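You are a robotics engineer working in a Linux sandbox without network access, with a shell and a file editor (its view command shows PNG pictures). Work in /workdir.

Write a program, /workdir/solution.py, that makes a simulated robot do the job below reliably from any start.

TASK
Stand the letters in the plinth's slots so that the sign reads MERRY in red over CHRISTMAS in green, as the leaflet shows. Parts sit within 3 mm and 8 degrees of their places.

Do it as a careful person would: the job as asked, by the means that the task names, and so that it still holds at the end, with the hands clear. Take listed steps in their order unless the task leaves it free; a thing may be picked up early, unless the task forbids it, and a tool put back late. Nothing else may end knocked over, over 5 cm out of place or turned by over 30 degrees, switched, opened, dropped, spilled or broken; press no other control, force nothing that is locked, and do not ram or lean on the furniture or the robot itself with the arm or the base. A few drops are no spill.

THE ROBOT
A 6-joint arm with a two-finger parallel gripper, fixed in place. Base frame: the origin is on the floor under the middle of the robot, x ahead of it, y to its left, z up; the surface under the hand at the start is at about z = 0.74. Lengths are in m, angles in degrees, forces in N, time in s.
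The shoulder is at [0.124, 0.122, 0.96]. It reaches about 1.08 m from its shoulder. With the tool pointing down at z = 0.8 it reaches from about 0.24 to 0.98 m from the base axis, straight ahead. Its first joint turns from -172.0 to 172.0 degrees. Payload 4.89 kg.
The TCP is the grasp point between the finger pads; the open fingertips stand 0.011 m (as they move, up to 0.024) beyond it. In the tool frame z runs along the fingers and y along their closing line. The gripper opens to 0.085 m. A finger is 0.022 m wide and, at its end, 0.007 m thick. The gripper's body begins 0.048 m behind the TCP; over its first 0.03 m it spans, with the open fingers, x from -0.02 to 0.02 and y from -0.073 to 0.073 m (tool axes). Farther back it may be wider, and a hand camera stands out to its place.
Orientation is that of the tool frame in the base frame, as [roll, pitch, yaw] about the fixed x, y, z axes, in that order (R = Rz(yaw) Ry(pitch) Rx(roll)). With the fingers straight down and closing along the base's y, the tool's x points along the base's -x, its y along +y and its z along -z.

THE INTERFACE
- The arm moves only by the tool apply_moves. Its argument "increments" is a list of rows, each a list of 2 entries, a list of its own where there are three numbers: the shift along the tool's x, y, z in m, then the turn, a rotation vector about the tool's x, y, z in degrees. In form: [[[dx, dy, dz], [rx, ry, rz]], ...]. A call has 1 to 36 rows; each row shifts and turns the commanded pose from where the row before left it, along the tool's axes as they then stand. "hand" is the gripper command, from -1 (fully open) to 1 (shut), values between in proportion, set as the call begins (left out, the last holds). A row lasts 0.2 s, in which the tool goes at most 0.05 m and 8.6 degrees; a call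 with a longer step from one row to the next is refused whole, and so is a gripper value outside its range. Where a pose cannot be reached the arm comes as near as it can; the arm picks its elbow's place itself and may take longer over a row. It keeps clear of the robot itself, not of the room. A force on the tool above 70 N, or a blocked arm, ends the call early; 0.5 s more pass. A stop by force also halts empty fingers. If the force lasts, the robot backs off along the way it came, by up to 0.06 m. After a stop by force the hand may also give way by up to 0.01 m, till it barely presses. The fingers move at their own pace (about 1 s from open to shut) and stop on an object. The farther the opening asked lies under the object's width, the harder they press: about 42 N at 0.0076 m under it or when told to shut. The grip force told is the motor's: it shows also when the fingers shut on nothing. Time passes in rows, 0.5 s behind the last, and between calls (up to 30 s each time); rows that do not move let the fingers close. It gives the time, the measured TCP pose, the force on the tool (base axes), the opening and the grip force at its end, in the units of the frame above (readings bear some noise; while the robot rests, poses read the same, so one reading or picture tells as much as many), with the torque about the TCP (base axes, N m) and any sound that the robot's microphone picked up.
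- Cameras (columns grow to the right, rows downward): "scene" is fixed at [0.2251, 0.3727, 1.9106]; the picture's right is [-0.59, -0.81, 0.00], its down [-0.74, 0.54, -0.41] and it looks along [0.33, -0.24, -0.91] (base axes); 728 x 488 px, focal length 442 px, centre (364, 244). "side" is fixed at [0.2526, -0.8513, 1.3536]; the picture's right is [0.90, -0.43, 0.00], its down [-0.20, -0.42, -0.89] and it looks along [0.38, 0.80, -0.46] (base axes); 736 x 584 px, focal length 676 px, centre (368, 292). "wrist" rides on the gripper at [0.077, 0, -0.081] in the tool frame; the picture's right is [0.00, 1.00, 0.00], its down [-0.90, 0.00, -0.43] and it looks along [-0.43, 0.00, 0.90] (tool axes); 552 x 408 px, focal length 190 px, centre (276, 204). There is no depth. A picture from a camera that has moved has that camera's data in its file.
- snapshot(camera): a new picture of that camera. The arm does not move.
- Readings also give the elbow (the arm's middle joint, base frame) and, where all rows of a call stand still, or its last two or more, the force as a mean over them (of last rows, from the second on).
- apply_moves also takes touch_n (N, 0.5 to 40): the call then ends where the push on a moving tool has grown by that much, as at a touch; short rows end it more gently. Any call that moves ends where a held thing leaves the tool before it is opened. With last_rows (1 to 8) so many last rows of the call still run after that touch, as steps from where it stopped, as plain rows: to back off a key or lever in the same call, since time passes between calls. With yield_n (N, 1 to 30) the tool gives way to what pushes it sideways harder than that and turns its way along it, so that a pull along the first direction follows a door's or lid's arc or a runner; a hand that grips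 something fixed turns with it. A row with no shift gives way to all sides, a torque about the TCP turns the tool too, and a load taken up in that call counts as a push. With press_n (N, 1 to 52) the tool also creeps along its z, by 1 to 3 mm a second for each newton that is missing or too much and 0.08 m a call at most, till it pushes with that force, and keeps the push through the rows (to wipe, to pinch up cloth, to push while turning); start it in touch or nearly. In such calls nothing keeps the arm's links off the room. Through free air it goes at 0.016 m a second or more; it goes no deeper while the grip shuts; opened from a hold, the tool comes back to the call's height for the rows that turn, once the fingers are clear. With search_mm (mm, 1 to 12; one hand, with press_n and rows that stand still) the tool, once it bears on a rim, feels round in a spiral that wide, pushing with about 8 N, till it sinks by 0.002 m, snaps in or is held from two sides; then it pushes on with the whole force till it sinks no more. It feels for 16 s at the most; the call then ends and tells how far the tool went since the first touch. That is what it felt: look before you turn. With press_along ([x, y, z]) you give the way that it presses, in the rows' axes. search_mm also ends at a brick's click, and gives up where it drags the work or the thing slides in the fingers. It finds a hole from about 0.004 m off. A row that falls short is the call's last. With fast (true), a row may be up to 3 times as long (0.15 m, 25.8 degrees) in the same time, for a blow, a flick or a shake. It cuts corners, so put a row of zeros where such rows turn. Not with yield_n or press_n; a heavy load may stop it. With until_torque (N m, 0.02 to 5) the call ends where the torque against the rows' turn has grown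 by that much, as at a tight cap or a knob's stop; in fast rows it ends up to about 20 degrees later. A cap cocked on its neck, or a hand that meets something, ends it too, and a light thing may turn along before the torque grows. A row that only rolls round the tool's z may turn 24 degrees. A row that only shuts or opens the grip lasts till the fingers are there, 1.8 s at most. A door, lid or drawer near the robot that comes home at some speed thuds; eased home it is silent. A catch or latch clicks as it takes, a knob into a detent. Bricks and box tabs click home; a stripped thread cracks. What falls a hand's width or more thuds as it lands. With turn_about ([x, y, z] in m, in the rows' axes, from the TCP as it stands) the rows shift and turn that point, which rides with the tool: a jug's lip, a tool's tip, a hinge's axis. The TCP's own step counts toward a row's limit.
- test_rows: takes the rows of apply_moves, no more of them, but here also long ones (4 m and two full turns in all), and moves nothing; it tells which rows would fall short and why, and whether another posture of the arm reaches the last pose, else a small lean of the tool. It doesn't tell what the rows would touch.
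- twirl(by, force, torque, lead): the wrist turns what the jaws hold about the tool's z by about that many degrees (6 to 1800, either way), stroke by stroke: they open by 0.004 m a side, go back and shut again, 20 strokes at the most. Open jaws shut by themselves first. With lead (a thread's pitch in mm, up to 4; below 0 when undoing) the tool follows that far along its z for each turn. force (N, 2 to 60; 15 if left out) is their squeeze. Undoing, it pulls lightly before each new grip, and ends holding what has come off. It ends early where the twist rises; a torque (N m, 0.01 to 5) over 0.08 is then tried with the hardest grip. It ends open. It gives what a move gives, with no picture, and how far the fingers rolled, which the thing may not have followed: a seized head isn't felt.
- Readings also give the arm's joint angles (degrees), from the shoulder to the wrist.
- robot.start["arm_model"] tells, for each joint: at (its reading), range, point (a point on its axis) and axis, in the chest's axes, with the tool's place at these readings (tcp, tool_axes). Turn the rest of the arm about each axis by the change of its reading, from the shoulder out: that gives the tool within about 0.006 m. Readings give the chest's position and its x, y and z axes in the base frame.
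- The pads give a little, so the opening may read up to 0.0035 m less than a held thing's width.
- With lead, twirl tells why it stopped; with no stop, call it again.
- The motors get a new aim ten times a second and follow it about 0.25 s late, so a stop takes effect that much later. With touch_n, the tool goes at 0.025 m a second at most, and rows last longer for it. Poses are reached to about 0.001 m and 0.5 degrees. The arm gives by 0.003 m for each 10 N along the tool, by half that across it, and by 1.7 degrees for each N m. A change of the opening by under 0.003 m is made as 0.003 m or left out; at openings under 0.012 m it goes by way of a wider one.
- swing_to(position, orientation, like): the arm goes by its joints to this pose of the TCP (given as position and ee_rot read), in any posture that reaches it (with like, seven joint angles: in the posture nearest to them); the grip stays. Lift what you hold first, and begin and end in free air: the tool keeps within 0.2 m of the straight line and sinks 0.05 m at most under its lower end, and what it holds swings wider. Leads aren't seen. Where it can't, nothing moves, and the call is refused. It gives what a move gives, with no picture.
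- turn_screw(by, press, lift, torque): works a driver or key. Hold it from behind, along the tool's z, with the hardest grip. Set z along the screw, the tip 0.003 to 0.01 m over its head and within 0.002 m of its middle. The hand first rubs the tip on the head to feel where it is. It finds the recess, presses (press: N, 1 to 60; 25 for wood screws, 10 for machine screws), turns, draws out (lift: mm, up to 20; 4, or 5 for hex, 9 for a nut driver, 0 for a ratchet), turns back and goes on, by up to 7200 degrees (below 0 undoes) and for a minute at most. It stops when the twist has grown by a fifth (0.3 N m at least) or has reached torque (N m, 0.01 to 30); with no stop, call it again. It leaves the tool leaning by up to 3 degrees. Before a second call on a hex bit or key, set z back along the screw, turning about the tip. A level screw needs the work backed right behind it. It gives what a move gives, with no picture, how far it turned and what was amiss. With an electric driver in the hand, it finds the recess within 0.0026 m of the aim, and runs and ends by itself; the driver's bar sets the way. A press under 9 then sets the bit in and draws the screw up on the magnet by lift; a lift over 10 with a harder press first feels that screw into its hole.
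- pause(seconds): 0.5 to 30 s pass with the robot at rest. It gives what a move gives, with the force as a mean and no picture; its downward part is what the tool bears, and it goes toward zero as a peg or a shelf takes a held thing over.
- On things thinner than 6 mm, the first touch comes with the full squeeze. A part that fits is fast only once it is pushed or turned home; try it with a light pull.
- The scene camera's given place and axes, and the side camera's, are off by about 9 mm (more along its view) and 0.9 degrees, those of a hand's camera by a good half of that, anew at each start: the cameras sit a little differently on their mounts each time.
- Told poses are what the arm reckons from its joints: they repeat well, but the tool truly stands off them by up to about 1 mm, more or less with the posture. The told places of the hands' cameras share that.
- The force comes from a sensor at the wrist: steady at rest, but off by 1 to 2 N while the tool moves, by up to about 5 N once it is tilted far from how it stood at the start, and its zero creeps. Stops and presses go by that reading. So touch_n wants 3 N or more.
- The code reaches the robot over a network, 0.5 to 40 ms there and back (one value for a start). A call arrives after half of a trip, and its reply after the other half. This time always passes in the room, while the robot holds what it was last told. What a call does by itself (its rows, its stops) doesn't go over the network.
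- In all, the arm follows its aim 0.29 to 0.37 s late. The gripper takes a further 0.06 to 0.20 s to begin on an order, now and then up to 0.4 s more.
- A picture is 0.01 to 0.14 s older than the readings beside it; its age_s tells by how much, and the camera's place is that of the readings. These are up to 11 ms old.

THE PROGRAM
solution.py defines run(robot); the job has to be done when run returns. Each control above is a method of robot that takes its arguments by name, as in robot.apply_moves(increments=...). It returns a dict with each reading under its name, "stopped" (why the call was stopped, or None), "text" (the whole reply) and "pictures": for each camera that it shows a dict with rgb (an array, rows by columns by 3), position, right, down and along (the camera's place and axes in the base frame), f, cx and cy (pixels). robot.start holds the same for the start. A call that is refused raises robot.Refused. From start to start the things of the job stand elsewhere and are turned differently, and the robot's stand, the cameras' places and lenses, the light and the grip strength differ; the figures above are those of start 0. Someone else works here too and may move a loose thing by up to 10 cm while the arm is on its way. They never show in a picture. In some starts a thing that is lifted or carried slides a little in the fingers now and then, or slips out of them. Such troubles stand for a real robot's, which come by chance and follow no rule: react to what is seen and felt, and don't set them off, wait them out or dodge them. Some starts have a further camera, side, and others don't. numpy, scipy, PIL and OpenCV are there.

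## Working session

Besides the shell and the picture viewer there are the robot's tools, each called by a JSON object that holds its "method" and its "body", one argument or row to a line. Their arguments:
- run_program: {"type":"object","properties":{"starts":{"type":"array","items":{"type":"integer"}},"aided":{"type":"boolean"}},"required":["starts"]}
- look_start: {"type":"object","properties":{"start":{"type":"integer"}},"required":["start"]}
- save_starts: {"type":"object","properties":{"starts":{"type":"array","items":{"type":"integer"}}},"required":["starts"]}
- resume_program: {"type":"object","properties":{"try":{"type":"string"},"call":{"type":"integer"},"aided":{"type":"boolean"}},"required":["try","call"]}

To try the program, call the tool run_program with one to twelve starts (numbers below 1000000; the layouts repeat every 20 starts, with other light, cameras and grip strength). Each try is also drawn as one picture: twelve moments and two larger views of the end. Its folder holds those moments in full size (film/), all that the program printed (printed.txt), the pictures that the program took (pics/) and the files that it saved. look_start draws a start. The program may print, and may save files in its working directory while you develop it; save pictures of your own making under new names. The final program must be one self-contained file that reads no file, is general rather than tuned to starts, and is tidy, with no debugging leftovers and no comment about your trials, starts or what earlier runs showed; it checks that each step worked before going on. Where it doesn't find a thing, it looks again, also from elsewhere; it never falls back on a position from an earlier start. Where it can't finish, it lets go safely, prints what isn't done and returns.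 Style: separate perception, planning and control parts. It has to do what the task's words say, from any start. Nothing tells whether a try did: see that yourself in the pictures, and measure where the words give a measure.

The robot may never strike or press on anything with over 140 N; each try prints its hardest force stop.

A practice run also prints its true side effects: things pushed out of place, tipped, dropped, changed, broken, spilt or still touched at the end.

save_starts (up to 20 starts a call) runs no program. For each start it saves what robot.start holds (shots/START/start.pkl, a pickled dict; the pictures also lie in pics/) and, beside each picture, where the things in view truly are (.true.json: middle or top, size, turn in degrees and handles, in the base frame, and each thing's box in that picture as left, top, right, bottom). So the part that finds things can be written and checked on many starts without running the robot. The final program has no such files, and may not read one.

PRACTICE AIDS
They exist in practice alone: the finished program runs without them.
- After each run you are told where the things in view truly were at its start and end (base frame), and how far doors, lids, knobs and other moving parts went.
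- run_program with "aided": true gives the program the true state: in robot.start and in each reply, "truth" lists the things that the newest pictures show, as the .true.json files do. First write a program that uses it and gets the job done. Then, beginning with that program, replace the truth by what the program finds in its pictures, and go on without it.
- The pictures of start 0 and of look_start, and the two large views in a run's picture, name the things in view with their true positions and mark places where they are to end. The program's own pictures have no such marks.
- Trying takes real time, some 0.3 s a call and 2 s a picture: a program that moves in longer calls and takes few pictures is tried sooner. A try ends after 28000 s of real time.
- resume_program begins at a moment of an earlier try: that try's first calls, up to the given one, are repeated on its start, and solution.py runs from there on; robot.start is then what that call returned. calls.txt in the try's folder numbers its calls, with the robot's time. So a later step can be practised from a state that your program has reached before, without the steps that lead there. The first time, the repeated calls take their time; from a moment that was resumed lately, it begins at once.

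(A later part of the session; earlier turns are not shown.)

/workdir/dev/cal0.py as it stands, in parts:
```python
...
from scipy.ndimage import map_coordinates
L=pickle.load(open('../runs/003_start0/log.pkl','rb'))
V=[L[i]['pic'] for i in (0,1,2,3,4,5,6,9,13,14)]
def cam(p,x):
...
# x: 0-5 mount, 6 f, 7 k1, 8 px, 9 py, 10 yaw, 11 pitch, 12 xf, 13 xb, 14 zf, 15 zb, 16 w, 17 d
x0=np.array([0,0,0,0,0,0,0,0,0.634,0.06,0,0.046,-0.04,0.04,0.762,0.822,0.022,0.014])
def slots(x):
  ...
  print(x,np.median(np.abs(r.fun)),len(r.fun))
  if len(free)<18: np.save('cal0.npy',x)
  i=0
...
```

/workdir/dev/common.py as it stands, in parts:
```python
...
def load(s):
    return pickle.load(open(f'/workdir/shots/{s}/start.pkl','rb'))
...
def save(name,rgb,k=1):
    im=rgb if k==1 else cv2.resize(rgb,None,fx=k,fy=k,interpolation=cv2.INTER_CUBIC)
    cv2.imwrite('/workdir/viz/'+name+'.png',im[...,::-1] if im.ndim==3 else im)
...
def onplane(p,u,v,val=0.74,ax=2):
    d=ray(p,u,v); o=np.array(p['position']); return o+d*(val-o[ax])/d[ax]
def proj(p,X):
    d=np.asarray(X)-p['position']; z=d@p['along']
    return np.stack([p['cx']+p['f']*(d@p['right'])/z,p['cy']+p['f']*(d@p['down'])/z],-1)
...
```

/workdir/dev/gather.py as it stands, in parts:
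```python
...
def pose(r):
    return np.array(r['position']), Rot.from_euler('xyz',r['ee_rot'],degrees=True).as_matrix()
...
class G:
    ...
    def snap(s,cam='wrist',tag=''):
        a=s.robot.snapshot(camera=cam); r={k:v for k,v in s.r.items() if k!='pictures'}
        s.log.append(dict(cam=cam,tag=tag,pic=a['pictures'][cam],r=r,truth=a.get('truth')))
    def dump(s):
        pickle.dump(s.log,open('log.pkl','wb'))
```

```bash
cd /workdir; cut -c1-130 runs/004_start14/printed.txt | sed 's/stopped in row/STOP/' | head -32; cd dev; python3 -c "
from common import *
L=pickle.load(open('../runs/004_start14/log.pkl','rb'))
print([(i,l['tag']) for i,l in enumerate(L) if l['tag'][:3] in ('pre','fro','bac')])
ims=[L[i]['pic']['rgb'][60:300,126:426] for i in (7,8,9,10,31,32,33,34,47,48,49,50)]
save('a',np.vstack([np.hstack(ims[i:i+4]) for i in range(0,12,4)]),1.4)
ims=[L[i]['pic']['rgb'][:280] for i in (67,73,76,79,82,84)]
save('b',np.vstack([np.hstack(ims[i:i+2]) for i in range(0,6,2)]),1.5)
"
```

```text
[0.733 0.271 0.805] -9.0 0 err [ 0.6 -0.1 -0.1] [-0.2  0.1  0. ] None [-0.7, 0.2, 0.0]
m grip 0.0121 35.7 [-0.4, 0.2, 0.3]
[0.674 0.202 0.871] 90 0 err [ 0.4 -0.1 12.5] [-0.1 -0.2  0.3] STOP 1: the force on the tool changed by as much as was a
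[ 0.846 -0.265  0.805] 21.0 0 err [-0.2 -0.3  0.6] [-0.1  0.1  0.2] None [-0.3, 0.1, 0.3]
e grip 0.0121 36.1 [-0.4, 0.0, 0.4]
[0.674 0.156 0.871] 90 0 err [0.2 0.3 2.7] [-0.1 -0.1  0.1] None [-0.9, 0.6, 4.3]
[ 0.467 -0.164  0.805] -73.0 0 err [0.1 0.5 0.6] [-0.2  0.  -0.1] None [-0.2, 0.2, 0.3]
r grip 0.0121 34.9 [-0.1, 0.3, 0.4]
[0.674 0.11  0.871] 90 0 err [ 0.2 -0.2  2.7] [0.1 0.2 0.3] STOP 3: the force on the tool changed by as much as was aske
[ 0.584 -0.256  0.811] -90.0 0 err [-2.2  0.6  1.5] [ 0.  -0.2  0.4] None [-0.5, 0.1, 0.2]
r grip 0.0121 35.8 [-0.1, 0.1, 0.1]
[0.674 0.064 0.871] -90 0 err [-0.3  0.2  3.3] [ 0.  -0.2  0.4] STOP 3: the force on the tool changed by as much as was 
[ 0.644 -0.256  0.811] -90.0 0 err [-2.  -0.1  1.3] [ 0.  -0.2  0.4] None [-0.6, 0.6, 0.7]
y grip 0.0121 36.2 [-0.4, 0.4, 0.7]
[0.674 0.018 0.871] -90 0 err [-0.2 -0.   3.1] [ 0.  -0.2  0.4] STOP 3: the force on the tool changed by as much as was 
[0.441 0.217 0.805] 75.0 0 err [ 0.9  0.9 -1.2] [0.1 0.  0.3] None [-0.2, 0.3, 0.7]
c grip 0.0121 35.7 [-0.2, 0.2, 0.5]
[0.598 0.294 0.815] 90 0 err [ 1.4  0.9 12.4] [-0.   0.3  0.2] STOP 1: the force on the tool changed by as much as was a
[0.504 0.291 0.805] -40.0 0 err [ 0.2 -0.1  0.3] [ 0.2 -0.1  0.4] None [-0.4, 0.0, 0.3]
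h grip 0.0121 35.8 [-0.2, 0.0, 0.1]
[0.598 0.248 0.815] -90 0 err [ 0.3 -0.2  2.3] [-0.1 -0.1  0.5] None [-0.9, -0.1, 5.7]
[0.745 0.003 0.805] 82.0 0 err [-1.1 -0.8  1.7] [0.1 0.1 0.5] None [-0.2, 0.1, 0.6]
r grip 0.0121 35.8 [-0.2, 0.0, 0.2]
[0.598 0.202 0.815] 90 0 err [ 0.1 -0.5  3.8] [0.1 0.1 0.3] None [-1.7, -0.6, 5.0]
[ 0.46  -0.261  0.853] -72.0 0 err [-2.4  0.2  3.3] [ 0.1 -0.3  0.2] None [-0.2, 0.2, 0.1]
[ 0.46  -0.261  0.805] -72.0 0 err [-0.1  0.4 -0.1] [ 0.1 -0.3  0.2] None [-0.7, 0.1, 0.3]
i grip 0.0121 35.5 [-0.4, 0.1, 0.7]
[0.598 0.156 0.815] 90 0 err [ 0.9 -0.3 12.5] [-0.   0.4  0.3] STOP 1: the force on the tool changed by as much as was a
[0.41  0.446 0.805] 78.0 0 err [ 2.1  0.5 -0.6] [-0.1  0.3  0.2] None [-0.8, 0.2, 0.1]
s grip 0.0121 35.9 [-1.0, 0.3, 0.0]
[0.598 0.11  0.815] -90 0 err [ 0.2 -0.5  1.4] [ 0.  -0.3  0.3] None [-1.0, 0.6, 0.9]
[0.462 0.55  0.805] 0.0 0 err [ 3.1 -0.2 -1.2] [0.5 0.  0.4] None [-0.7, 0.5, 0.2]
[(7, 'pre red letter m'), (11, 'pre red letter e'), (15, 'pre red letter r'), (19, 'pre red letter r'), (23, 'pre red letter y'), (27, 'pre green letter c'), (31, 'pre green letter h'), (35, 'pre green letter r'), (39, 'pre green letter i'), (43, 'pre green letter s'), (47, 'pre green letter t'), (51, 'pre green letter m'), (55, 'pre green letter a'), (59, 'pre green letter s'), (63, 'front'), (64, 'front'), (65, 'front'), (66, 'front'), (67, 'front'), (68, 'front'), (69, 'front'), (70, 'front'), (71, 'front'), (72, 'front'), (73, 'front'), (74, 'front'), (75, 'front'), (76, 'front'), (77, 'front'), (78, 'front'), (79, 'front'), (80, 'front'), (81, 'back'), (82, 'back'), (83, 'back'), (84, 'back'), (85, 'back')]
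```

View /workdir/viz/a.png

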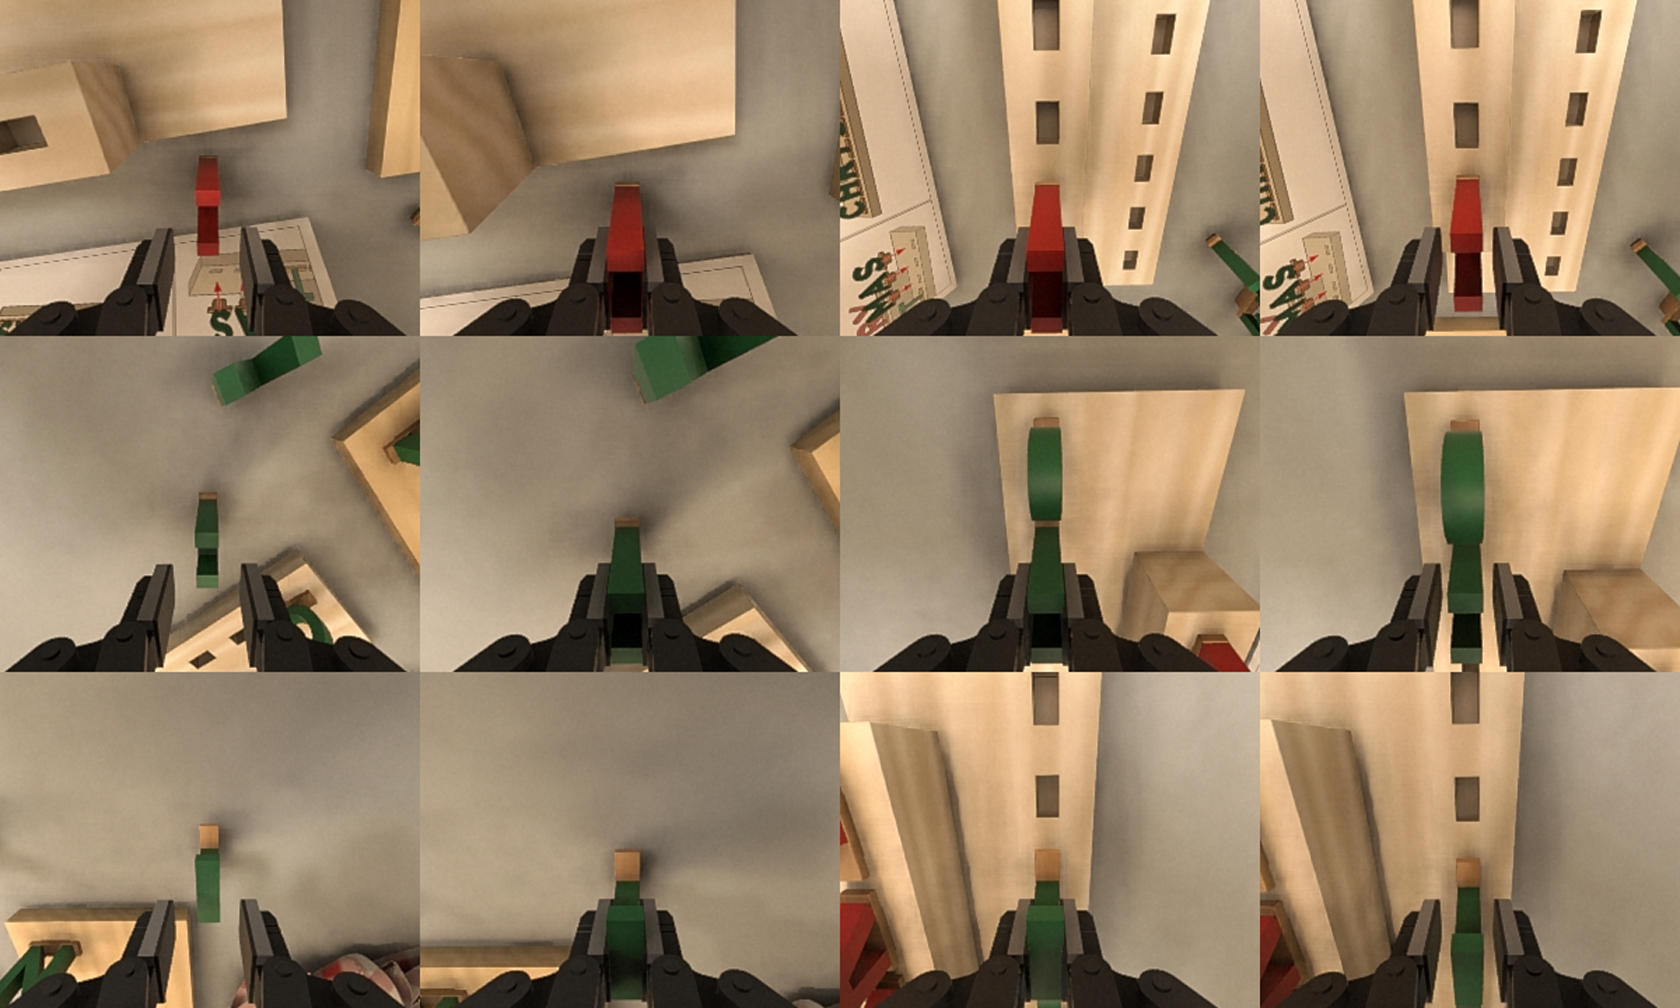

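View /workdir/viz/b.png

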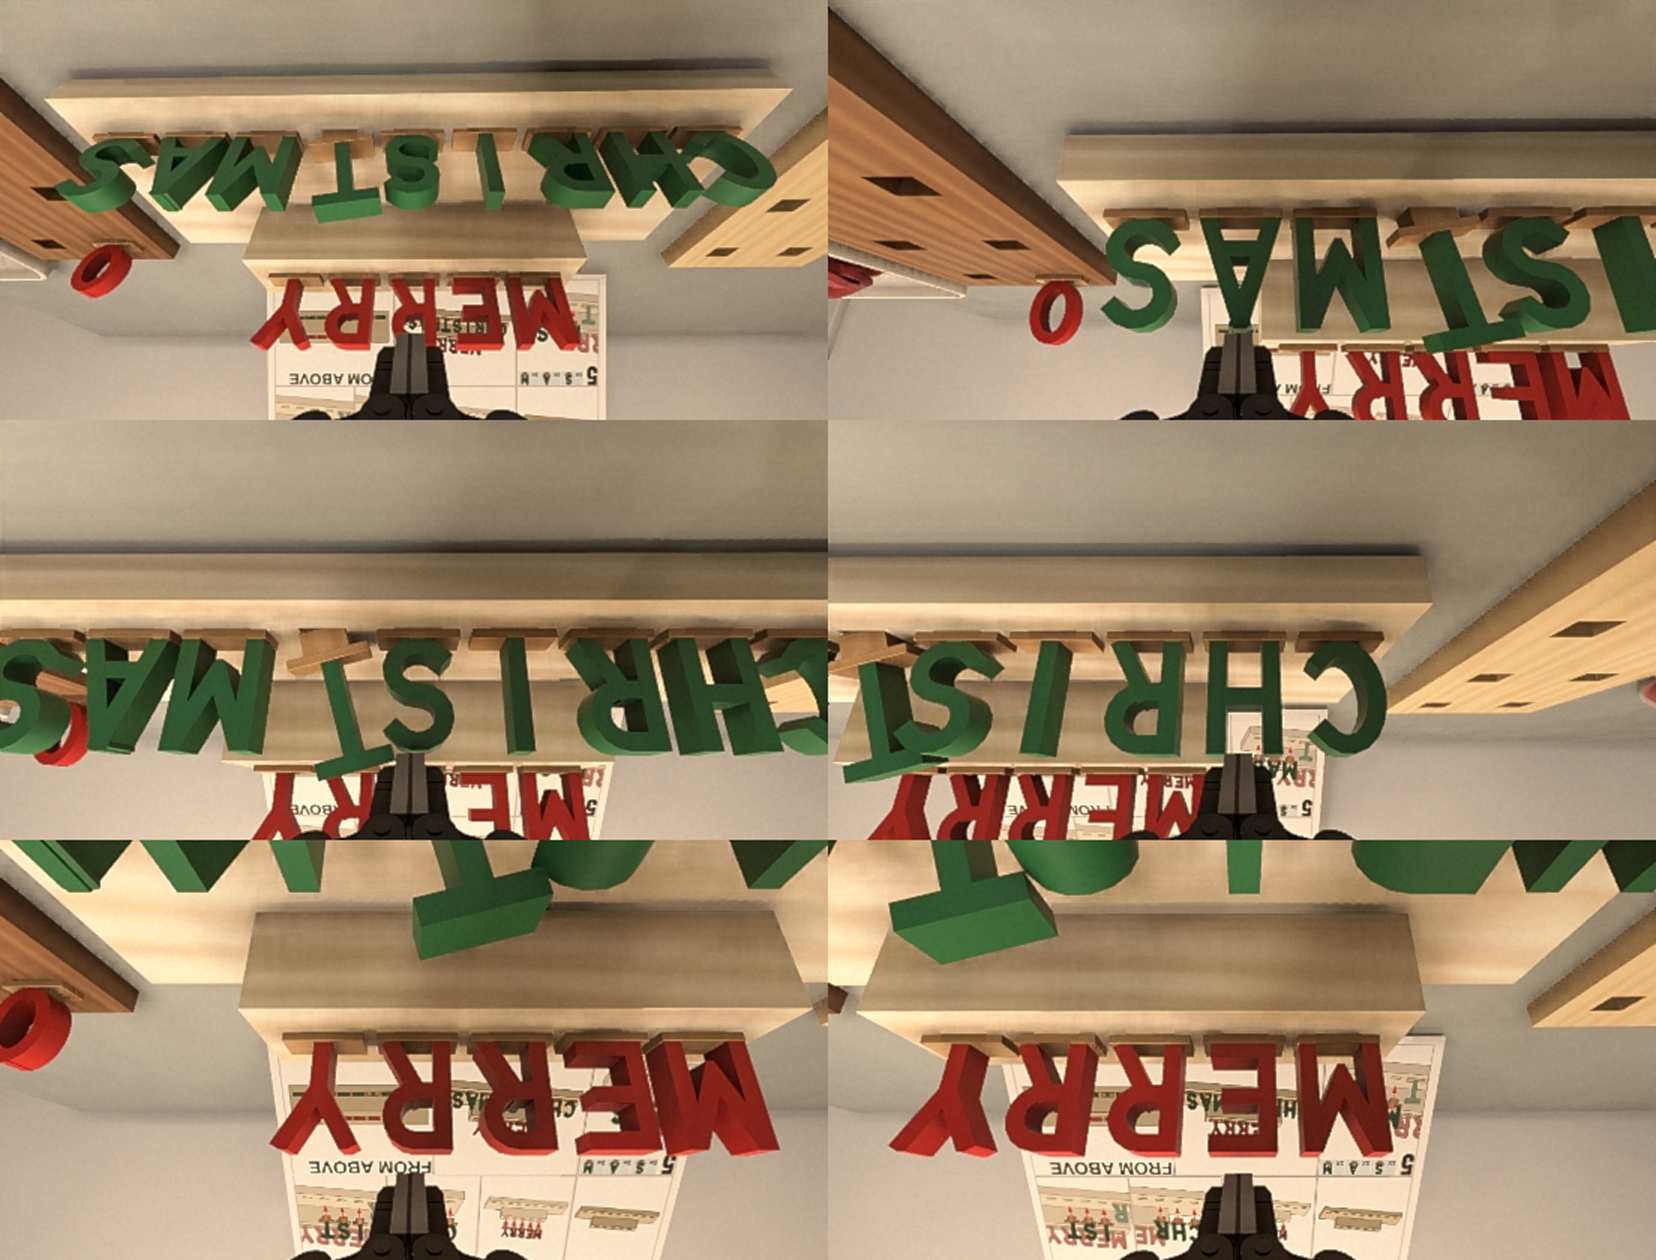

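```bash
cd /workdir/dev; sed -e "s#003_start0#004_start14#; s#(0,1,2,3,4,5,6,9,13,14)#range(7)#; s#0.634,0.06,0,0.046,-0.04,0.04,0.762#0.634,0.11,0,0.046,-0.036,0.04,0.766#; s#cal0.npy#cal14.npy#" cal0.py > cal14.py; python3 cal14.py | head -4 | cut -c1-200
cat > rect.py <<'E'
from common import *
from scipy.spatial.transform import Rotation as Rot
L=pickle.load(open('../runs/004_start14/log.pkl','rb')); x=np.load('cal14.npy')
def cam(p):
    R=np.stack([p['right'],p['down'],p['along']],1); U,_,W=np.linalg.svd(R); R=U@W
    return p['position']+R@x[:3], R@Rot.from_rotvec(x[3:6]).as_matrix()
def pr(p,X):
    o,R=cam(p); d=(X-o)@R; return d[...,:2]/d[...,2:]*p['f']+np.array([p['cx'],p['cy']])-0.5
def rect(p,c,k=6):
    u,v=np.meshgrid(np.arange(-24,24,1/k),np.arange(78,10,-1/k))
    X=np.stack([np.full_like(u,c[0]-0.006),c[1]-u*1e-3,c[2]+v*1e-3],-1)
    uv=pr(p,X).astype(np.float32); im=cv2.remap(p['rgb'],uv[...,0],uv[...,1],cv2.INTER_CUBIC)
    im=np.clip(255*(im/255.)**0.6,0,255).astype(np.uint8)
    for a in range(-20,21,10): im[::3,int((a+24)*k)]=255
    for a in range(10,78,10): im[min(int((78-a)*k),len(im)-1),::3]=255
    return im
ys=[0.297,0.251,0.205,0.159,0.113,0.067,0.021,-0.025,-0.071]
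ims=[rect(L[80-i]['pic'],(0.598,ys[i],0.752)) for i in (0,1,2,3,4,6,7)]+[rect(L[85-i]['pic'],(0.674,ys[2+i],0.808)) for i in range(5)]
save('a',np.vstack([np.hstack(ims[:6]),np.hstack(ims[6:])]))
E
python3 rect.py
```

```text
75
[ 0.0023  0.0045  0.0063 -0.0035 -0.0073  0.0083  0.      0.      0.634   0.1099 -0.0009  0.0459 -0.0351  0.0407  0.7661  0.8223  0.022   0.014 ] 0.0844090987336017
[ 0.0023  0.0041  0.006  -0.0046 -0.0074  0.0082  0.      0.      0.634   0.11   -0.001   0.046  -0.0351  0.0408  0.7656  0.8218  0.0225  0.0126] 0.12343809952252381 1027
173 [-0.0407 -0.0238] 0.19;196 [ 0.0402 -0.0043] 0.16;98 [-0.0492  0.0053] 0.15;90 [0.064  0.0088] 0.14;133 [-0.0089 -0.0276] 0.13;140 [-0.0194 -0.0766] 0.27;196 [0.0069 0.0528] 0.21;
```

View /workdir/viz/a.png

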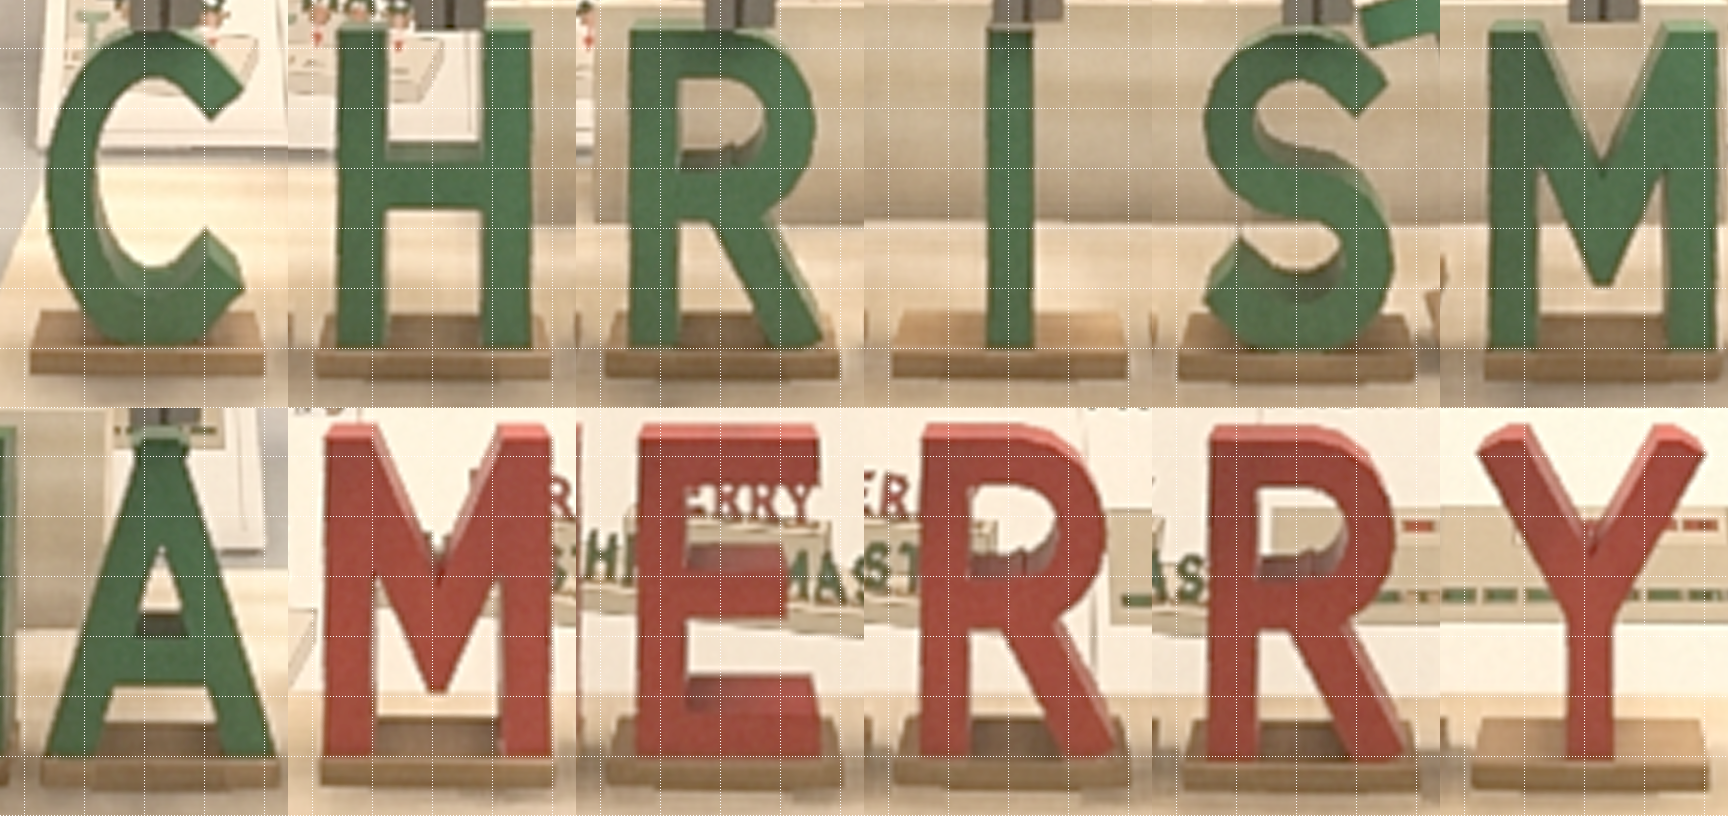

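```bash
cd /workdir/dev; cat > rect0.py <<'E'
from common import *
from scipy.spatial.transform import Rotation as Rot
L=pickle.load(open('../runs/003_start0/log.pkl','rb')); x=np.load('cal0.npy')
def cam(p):
    R=np.stack([p['right'],p['down'],p['along']],1); U,_,W=np.linalg.svd(R); R=U@W
    return p['position']+R@x[:3], R@Rot.from_rotvec(x[3:6]).as_matrix()
def pr(p,X):
    o,R=cam(p); d=(X-o)@R; return d[...,:2]/d[...,2:]*p['f']+np.array([p['cx'],p['cy']])-0.5, d[...,2]
def rect(p,c,eu,ev,k=6):
    u,v=np.meshgrid(np.arange(-24,24,1/k),np.arange(78,-6,-1/k))
    X=c+u[...,None]*1e-3*eu+(v[...,None]-36.25)*1e-3*ev
    uv=pr(p,X)[0].astype(np.float32); im=cv2.remap(p['rgb'],uv[...,0],uv[...,1],cv2.INTER_CUBIC)
    im=np.clip(255*(im/255.)**0.7,0,255).astype(np.uint8)
    for a in range(-20,21,10): im[::4,int((a+24)*k)]=255
    for a in range(0,78,10): im[min(int((78-a)*k),len(im)-1),::4]=255
    return im
ims=[]
def best(c,eu,ev,n):
    N=np.cross(eu,ev); sc=[]
    for i,l in enumerate(L):
        uv,z=pr(l['pic'],c); d=cam(l['pic'])[0]-c
        sc.append(abs(d@N)/np.linalg.norm(d)/z if 30<uv[0]<520 and 30<uv[1]<215 and z>0 else 0)
    for i in np.argsort(sc)[::-1][:n]:
        s=np.sign((cam(L[i]['pic'])[0]-c)@N); ims.append(rect(L[i]['pic'],c+s*N*0.006,eu,ev))
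def ax(a): return np.array([np.cos(np.radians(a)),np.sin(np.radians(a)),0])
z=np.array([0,0,1.])
best(np.array([0.527,-0.136,0.7463]),ax(53),ax(143),1); best(np.array([0.527,-0.136,0.7463]),ax(53),ax(-37),2)
best(np.array([0.402,0.377,0.77625]),ax(62),z,1);best(np.array([0.704,-0.234,0.78225]),ax(-90),z,1);best(np.array([0.524,0.354,0.78225]),ax(-90),z,1)
save('a',np.hstack(ims))
E
python3 rect0.py
```

```text
(no output)
```

View /workdir/viz/a.png

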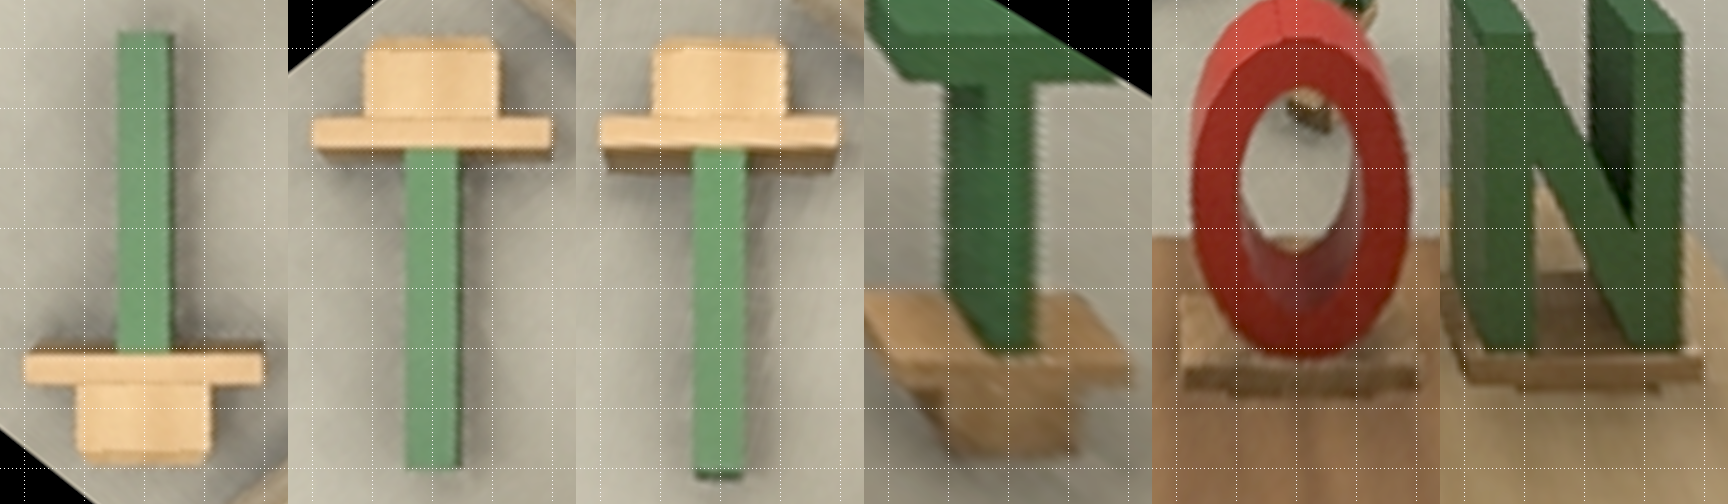

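```bash
cd /workdir; mkdir -p src; cat > src/kin.py <<'E'
class Kinematics:
    """Closed-form inverse kinematics of the elbow-up posture, sized from the arm model."""

    JOINTS = [0, 1, 3, 4, 5, 6]

    def __init__(self, start):
        model = start["arm_model"]
        point = np.array(model["point"])[self.JOINTS] + start["chest position"]
        axis = np.array(model["axis"])[self.JOINTS]
        tcp = np.array(model["tcp"]) + start["chest position"]

        def apart(a, b, along):
            return np.linalg.norm(np.cross(a - b, along))

        self.base = np.array([point[0, 0], point[0, 1], point[1, 2]])
        self.upper = apart(point[2], point[1], axis[1])
        self.fore = apart(point[3], point[2], axis[1])
        self.hand = abs((tcp - point[4]) @ axis[5])
        centre = tcp - self.hand * axis[5]
        self.offset = (centre - self.base) @ axis[1]
        self.wrist = apart(centre, point[3], axis[1])
        self.limits = np.array(model["range"])[self.JOINTS]
        self.limits[2, 0] = 14.0
        self.limits[4] = [25.0, 155.0]

    def solve(self, poses):
        """Joint angles in degrees for poses of shape (..., 4, 4); NaN where out of reach."""
        x, z = poses[..., :3, 0], poses[..., :3, 2]
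        centre = poses[..., :3, 3] - self.hand * z - self.base
        with np.errstate(invalid="ignore"):
            q1 = np.arctan2(centre[..., 1], centre[..., 0]) - np.arcsin(
                self.offset / np.hypot(centre[..., 0], centre[..., 1]))
            out = np.stack([np.cos(q1), np.sin(q1), 0 * q1], -1)
            q5 = np.arccos(dot(z, np.cross(UP, out)))
            pitch = np.arctan2(-dot(z, out), -z[..., 2])
            link = np.cos(pitch)[..., None] * out - np.sin(pitch)[..., None] * UP
            q6 = np.arctan2(-dot(x, np.cross(z, link)), -dot(x, link))
            joint = centre - self.wrist * link
            r, h = dot(joint, out), joint[..., 2]
            q3 = np.arccos((r * r + h * h - self.upper ** 2 - self.fore ** 2) / (2 * self.upper * self.fore))
        q2 = np.arctan2(r, h) - np.arctan2(self.fore * np.sin(q3), self.upper + self.fore * np.cos(q3))
        return np.degrees(np.stack([q1, q2, q3, q2 + q3 - pitch, q5, q6], -1))

    def reaches(self, poses):
        """Whether each pose can be held with some room to the joint limits."""
        q = self.solve(poses)
        return ((q > self.limits[:, 0] + 3) & (q < self.limits[:, 1] - 3)).all(-1)
E
cat > dev/t_kin.py <<'E'
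from common import *
from scipy.spatial.transform import Rotation as Rot
UP=np.array([0,0,1.]); dot=lambda a,b:(a*b).sum(-1)
exec(open('../src/kin.py').read())
K=Kinematics(load(0)); print(K.__dict__)
L=pickle.load(open('../runs/003_start0/log.pkl','rb'))
for l in L[:20:2]:
    T=np.eye(4); T[:3,3]=l['r']['position']; T[:3,:3]=Rot.from_euler('xyz',l['r']['ee_rot'],degrees=True).as_matrix()
    print(K.solve(T)-np.array(l['r']['joint angles'])[K.JOINTS])
# reach for outward lean
for lean in (0,15,30,45,55,65,75):
    best=[]
    for az in (-60,-45,-30,-15,0,15,30,45,60):
        r=np.arange(0.8,1.2,0.002); T=np.tile(np.eye(4),(len(r),1,1)); T[:,:3,3]=K.base*[1,1,0]+np.stack([r,0*r,0*r+0.80],1)
        T[:,:3,:3]=(Rot.from_euler('z',az,degrees=True)*Rot.from_euler('y',-lean,degrees=True)).as_matrix()@np.diag([-1.,1,-1])
        ok=K.reaches(T); best.append(r[ok].max() if ok.any() else 0)
    print(lean,np.array(best))
E
cd dev; python3 t_kin.py; cd ..; cat dev/gather.py > solution.py; cat >> solution.py <<'E'
def run(robot):
    g=G(robot); c=robot.start['pictures']['side']
    def goR(p,R,**k):
        rv=Rot.from_matrix(g.R.T@R).as_rotvec(); n=int(max(1,np.ceil(np.linalg.norm(p-g.p)/0.045),np.ceil(np.degrees(np.linalg.norm(rv))/8))); rows=[]; Ri=g.R
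        for i in range(n):
            rows.append([list(Ri.T@(p-g.p)/n),list(np.degrees(rv/n))]); Ri=Ri@Rot.from_rotvec(rv/n).as_matrix()
        g.r=robot.apply_moves(increments=rows+[[[0,0,0],[0,0,0]]]*6,**k); g.p,g.R=pose(g.r); print(g.p-p)
    a,d,r=[np.array(c[k]) for k in('along','down','right')]
    p=np.array(c['position'])+0.62*a+0.12*d
    R=np.stack([-a,np.cross(d,-a),d],1)
    U,_,W=np.linalg.svd(R); R=U@W
    for h in (-1,-0.1,0.45,1):
        goR(p,R,hand=h); g.snap('side'); g.snap()
    goR(p,R@Rot.from_euler('z',90,degrees=True).as_matrix(),hand=0.45); g.snap('side')
    goR(p,R@Rot.from_euler('z',180,degrees=True).as_matrix(),hand=0.45); g.snap('side')
    g.dump()
E
```

```text
{'base': array([0.06  , 0.0002, 0.9599]), 'upper': np.float64(0.4250318426961873), 'fore': np.float64(0.39197695276235306), 'hand': np.float64(0.24206899999999995), 'offset': np.float64(0.13402311165140995), 'wrist': np.float64(0.10002885319833868), 'limits': array([[-170.,  170.],
       [ -95.,  112.],
       [  14.,  164.],
       [ -66.,  273.],
       [  25.,  155.],
       [-175.,  175.]])}
[-0.0644  0.0318 -0.0829 -0.064   0.0316 -0.0643]
[-0.0198 -0.0171  0.0148  0.0089  0.0006 -0.0198]
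[-0.0293 -0.0206 -0.0364 -0.1082 -0.0669 -0.0289]
[ 0.0048 -0.0084  0.0112 -0.017  -0.0232  0.0013]
[ 0.0019 -0.037  -0.0523 -0.0998  0.0446  0.0019]
[-0.0802  0.0292 -0.0593 -0.0395 -0.0234 -0.0804]
[ 0.0502  0.0227 -0.0374 -0.0023  0.1054 -0.0297]
[-0.0206  0.0157 -0.0527 -0.0382 -0.0509 -0.0406]
[-0.0034  0.1635 -0.4622 -0.2629  0.0478  0.0426]
[-0.0487 -0.0879  0.1241  0.1191  0.0007 -0.0483]
0 [0.912 0.912 0.912 0.912 0.912 0.912 0.912 0.912 0.912]
15 [0.944 0.956 0.966 0.972 0.974 0.972 0.966 0.956 0.944]
30 [0.966 0.99  1.008 1.02  1.024 1.022 1.012 0.994 0.97 ]
45 [0.98  1.01  1.034 1.05  1.058 1.054 1.042 1.02  0.988]
55 [0.98  1.012 1.04  1.058 1.068 1.064 1.048 1.026 0.996]
65 [0.968 1.002 1.034 1.056 1.066 1.062 1.044 1.022 0.   ]
75 [0.942 0.98  1.018 1.044 1.054 1.048 1.026 1.    0.   ]
```

{"method": "run_program", "body": {
  "starts": [2]
}}

```text
start 2: the program ran to its end; ended at 21 s after 16 calls; force stops 0; side effects: none; picture: runs/005_start2/film.png
truly, at the start (base frame, m): red letter m middle [0.543, 0.521, 0.776], turned -108.0 degrees; red letter e middle [0.408, -0.369, 0.776], turned -87.0 degrees; red letter r middle [0.487, -0.06, 0.776], turned 67.0 degrees; red letter r middle [0.772, -0.203, 0.776], turned 179.0 degrees; red letter y middle [0.884, -0.273, 0.776], turned 129.0 degrees; green letter c middle [0.764, 0.473, 0.776], turned 0.0 degrees; green letter h middle [0.769, 0.559, 0.776], turned 103.0 degrees; green letter r middle [0.804, -0.362, 0.776], turned 173.0 degrees; green letter i middle [0.554, -0.185, 0.776], turned 162.0 degrees; green letter s middle [0.483, 0.276, 0.776], turned -153.0 degrees; green letter t middle [0.424, 0.4, 0.776], turned -143.0 degrees; green letter m middle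 [0.49, 0.144, 0.776], turned -92.0 degrees; green letter a middle [0.753, -0.063, 0.776], turned -58.0 degrees; green letter s middle [0.877, 0.396, 0.776], turned 42.0 degrees; green letter n middle [0.524, 0.354, 0.782], turned -90.0 degrees; pale letter holder middle [0.614, 0.39, 0.75], turned -90.0 degrees
truly, at the end (base frame, m): red letter m middle [0.543, 0.521, 0.776], turned -108.0 degrees; red letter e middle [0.408, -0.369, 0.776], turned -87.0 degrees; red letter r middle [0.487, -0.06, 0.776], turned 67.0 degrees; red letter r middle [0.772, -0.203, 0.776], turned 179.0 degrees; red letter y middle [0.884, -0.273, 0.776], turned 129.0 degrees; green letter c middle [0.764, 0.473, 0.776], turned 0.0 degrees; green letter h middle [0.769, 0.559, 0.776], turned 103.0 degrees; green letter r middle [0.804, -0.362, 0.776], turned 173.0 degrees; green letter i middle [0.554, -0.185, 0.776], turned 162.0 degrees; green letter s middle [0.483, 0.276, 0.776], turned -153.0 degrees; green letter t middle [0.424, 0.4, 0.776], turned -143.0 degrees; green letter m middle [0.49, 0.144, 0.776], turned -92.0 degrees; green letter a middle [0.753, -0.063, 0.776], turned -58.0 degrees; green letter s middle [0.877, 0.396, 0.776], turned 42.0 degrees; dark letter holder middle [0.614, -0.27, 0.75], turned -90.0 degrees; red christmas t-shirt middle [0.625, -0.456, 0.782], its own corners (two of the hem, then the upper outer ends) [[0.618, -0.384, 0.746], [0.636, -0.454, 0.745], [0.525, -0.499, 0.745], [0.705, -0.403, 0.745]], the middle of its top edge [0.61, -0.514, 0.751], 18% lying open
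[ 3.40e-05  6.10e-04 -5.34e-04]
[ 0.000234 -0.00099   0.000666]
[ 3.40e-05  2.10e-04 -2.34e-04]
[ 3.40e-05  2.10e-04 -3.34e-04]
[-0.000566 -0.00019  -0.000434]
[-6.600e-05  3.100e-04  1.566e-03]
```

```bash
cd /workdir/dev; cat > grip0.py <<'E'
from common import *
from scipy.spatial.transform import Rotation as Rot
L=pickle.load(open('../runs/005_start2/log.pkl','rb'))
ims=[]
for i,axn in ((0,1),(4,1),(8,0)):
    l=L[i]; R=Rot.from_euler('xyz',l['r']['ee_rot'],degrees=True).as_matrix(); p=np.array(l['r']['position']); k=2.5
    u,v=np.meshgrid(np.arange(-120,120,1/k),np.arange(-280,50,1/k))
    X=p+u[...,None]*1e-3*R[:,axn]+v[...,None]*1e-3*R[:,2]
    uv=proj(l['pic'],X).astype(np.float32); im=cv2.remap(l['pic']['rgb'],uv[...,0],uv[...,1],cv2.INTER_CUBIC)
    im=np.clip(255*(im/255.)**0.6,0,255).astype(np.uint8)
    for a in range(-100,101,20): im[::4,int((a+120)*k)]=(255,255,0) if a else (255,0,0)
    for a in range(-260,50,20): im[int((a+280)*k),::4]=(255,255,0) if a else (255,0,0)
    ims.append(im); print(l['r']['gripper_width'])
save('a',np.hstack(ims))
E
python3 grip0.py
```

```text
0.0851
0.0231
0.0229
```

View /workdir/viz/a.png

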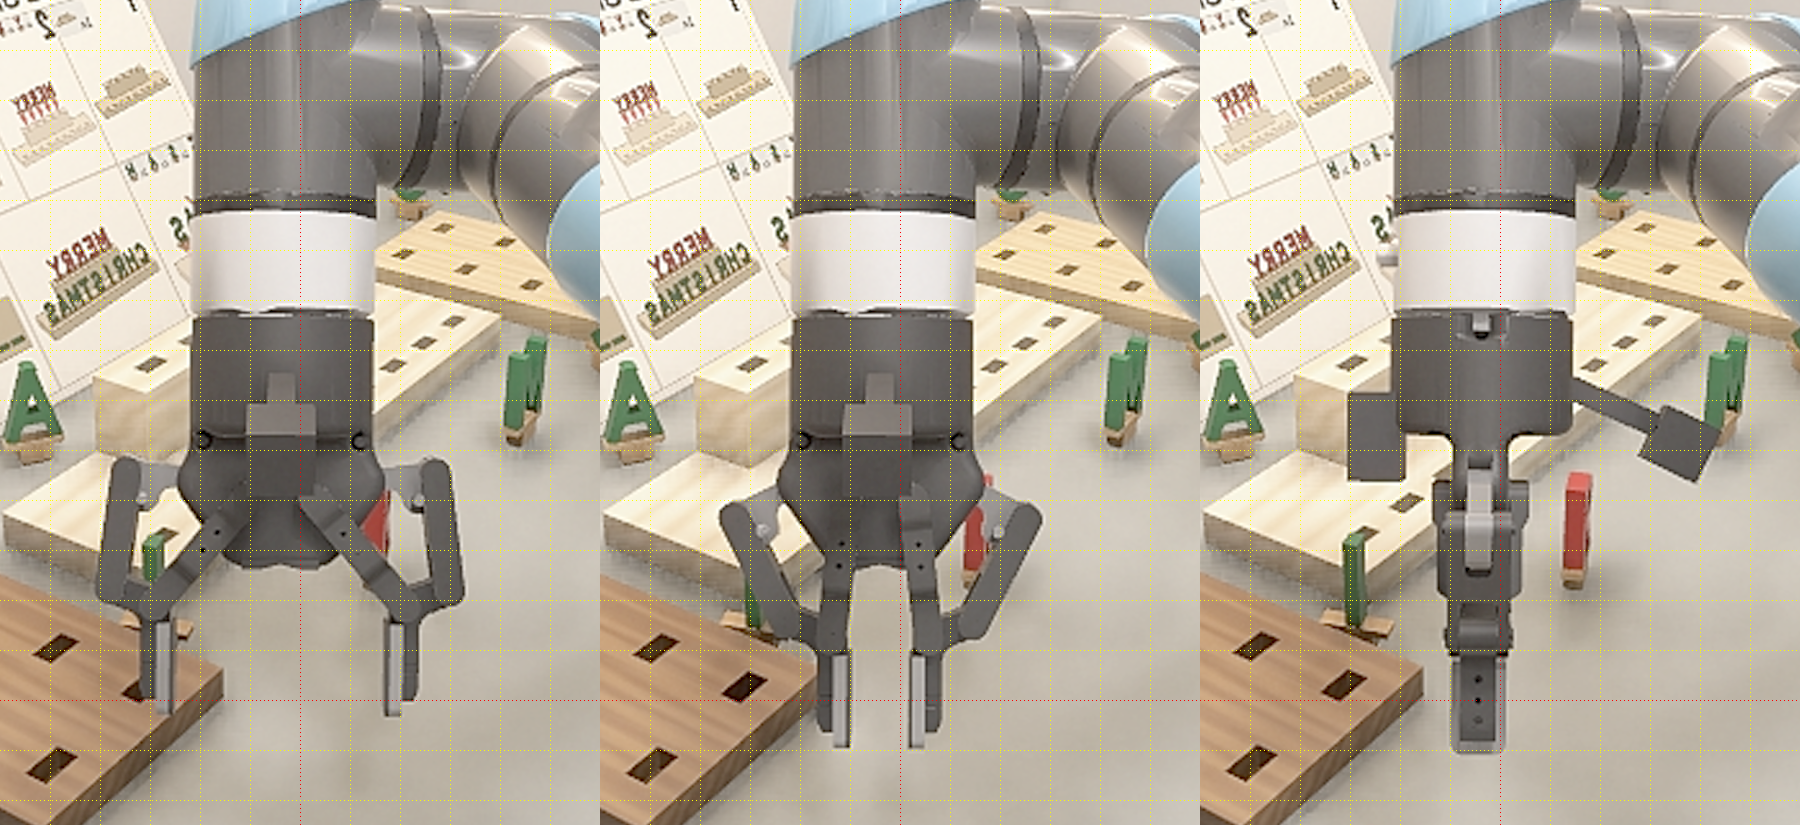

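```bash
cd /workdir/dev; cat > col0.py <<'E'
from common import *
def tablecol(p):
    X,Y=np.meshgrid(np.arange(0.3,0.55,0.01),np.arange(-0.3,0.7,0.01)); P=np.stack([X,Y,X*0+0.74],-1).reshape(-1,3)
    uv=proj(p,P); ok=(uv[:,0]>0)&(uv[:,0]<551)&(uv[:,1]>0)&(uv[:,1]<215)&((P-p['position'])@p['along']>0)
    if ok.sum()<50: return None
    c=p['rgb'][uv[ok,1].astype(int),uv[ok,0].astype(int)].astype(float)+1
    return np.median(c,0),np.median(c[:,0]/c[:,1]).round(3),np.median(c[:,2]/c[:,1]).round(3),np.percentile(c[:,0]/c[:,1],[15,85]),np.percentile(c[:,2]/c[:,1],[15,85])
L=pickle.load(open('../runs/003_start0/log.pkl','rb'))
for l in L[:16:2]+L[30::8]: print(tablecol(l['pic']))
print()
for s in range(20): print(s,tablecol(load(s)['pictures']['wrist']))
# leaflet top corners by triangulation
p=load(9)['pictures']['scene']
E
python3 col0.py; python3 -c "
from common import *
p=load(0)['pictures']['side']
for u,v in ((130+918/3,120+62/3),(130+1388/3,120+266/3)): print(onplane(p,u,v,1.005))
for u,v in ((130+712/3,120+472/3),(130+1092/3,120+795/3),(130+1372/3,120+703/3)): print(onplane(p,u,v,0.741))
"
```

```text
(array([176., 169., 144.]), np.float64(1.043), np.float64(0.858), array([1.0325, 1.0697]), array([0.8047, 0.8729]))
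(array([173. , 166.5, 145. ]), np.float64(1.04), np.float64(0.865), array([1.0296, 1.0657]), array([0.8263, 0.8757]))
(array([172., 167., 145.]), np.float64(1.04), np.float64(0.867), array([1.0291, 1.064 ]), array([0.8284, 0.8757]))
None
(array([164., 157., 133.]), np.float64(1.044), np.float64(0.854), array([1.0336, 1.0621]), array([0.8264, 0.867 ]))
(array([162., 153., 130.]), np.float64(1.047), np.float64(0.852), array([1.0335, 1.0719]), array([0.8141, 0.8728]))
(array([145., 129., 105.]), np.float64(1.064), np.float64(0.824), array([1.0405, 1.2786]), array([0.7318, 0.8625]))
(array([148., 138., 112.]), np.float64(1.049), np.float64(0.836), array([1.0357, 1.227 ]), array([0.6452, 0.8712]))
(array([172., 165., 142.]), np.float64(1.044), np.float64(0.861), array([1.0359, 1.0625]), array([0.8273, 0.869 ]))
(array([142., 132., 109.]), np.float64(1.062), np.float64(0.832), array([1.0473, 1.3793]), array([0.6667, 0.8545]))
(array([127.,  96.,  68.]), np.float64(1.344), np.float64(0.688), array([1.06  , 1.4112]), array([0.6511, 0.8458]))
(array([154., 147., 123.]), np.float64(1.051), np.float64(0.838), array([1.0384, 1.0672]), array([0.8248, 0.8591]))

0 (array([164., 157., 134.]), np.float64(1.044), np.float64(0.856), array([1.0335, 1.0677]), array([0.8162, 0.8713]))
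1 (array([194. , 175. , 152.5]), np.float64(1.108), np.float64(0.872), array([1.0955, 1.1298]), array([0.8442, 0.8836]))
2 (array([196., 181., 159.]), np.float64(1.071), np.float64(0.889), array([1.0588, 1.0909]), array([0.8645, 0.9   ]))
3 (array([189., 170., 150.]), np.float64(1.117), np.float64(0.883), array([1.1081, 1.1284]), array([0.8599, 0.8936]))
4 (array([204., 188., 161.]), np.float64(1.08), np.float64(0.866), array([1.0718, 1.1528]), array([0.721 , 0.8757]))
5 (array([172., 160., 140.]), np.float64(1.072), np.float64(0.878), array([1.0632, 1.0857]), array([0.8519, 0.8882]))
6 (array([158., 137., 115.]), np.float64(1.125), np.float64(0.843), array([1.1111, 1.1564]), array([0.8058, 0.8712]))
7 (array([198., 183., 162.]), np.float64(1.082), np.float64(0.89), array([1.076 , 1.0932]), array([0.8758, 0.9043]))
8 (array([165., 155., 137.]), np.float64(1.052), np.float64(0.887), array([1.038 , 1.0705]), array([0.8421, 0.9042]))
9 (array([159., 153., 139.]), np.float64(1.037), np.float64(0.914), array([1.024 , 1.0662]), array([0.879 , 0.9354]))
10 (array([161., 151., 135.]), np.float64(1.068), np.float64(0.892), array([1.0566, 1.0833]), array([0.8686, 0.9117]))
11 (array([158., 146., 129.]), np.float64(1.079), np.float64(0.891), array([1.0686, 1.0952]), array([0.8672, 0.9042]))
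12 (array([164., 154., 134.]), np.float64(1.069), np.float64(0.872), array([1.0581, 1.0844]), array([0.8462, 0.8855]))
13 (array([180., 169., 149.]), np.float64(1.065), np.float64(0.88), array([1.0546, 1.0775]), array([0.8562, 0.8914]))
14 (array([176., 156., 132.]), np.float64(1.107), np.float64(0.854), array([1.0914, 1.1402]), array([0.7557, 0.8778]))
15 (array([181., 171., 149.]), np.float64(1.059), np.float64(0.87), array([1.0455, 1.0818]), array([0.8385, 0.886 ]))
16 (array([162., 147., 130.]), np.float64(1.101), np.float64(0.884), array([1.0909, 1.1217]), array([0.856 , 0.8938]))
17 (array([154., 140., 122.]), np.float64(1.1), np.float64(0.878), array([1.0921, 1.109 ]), array([0.8657, 0.8931]))
18 (array([183., 171., 155.]), np.float64(1.067), np.float64(0.905), array([1.0549, 1.082 ]), array([0.8803, 0.9185]))
19 (array([155., 149., 134.]), np.float64(1.034), np.float64(0.901), array([1.0204, 1.0479]), array([0.8815, 0.9146]))
[0.9371 0.2717 1.005 ]
[ 0.9508 -0.1522  1.005 ]
[0.7864 0.2678 0.741 ]
[ 0.8013 -0.1571  0.741 ]
[ 0.9923 -0.1516  0.741 ]
```

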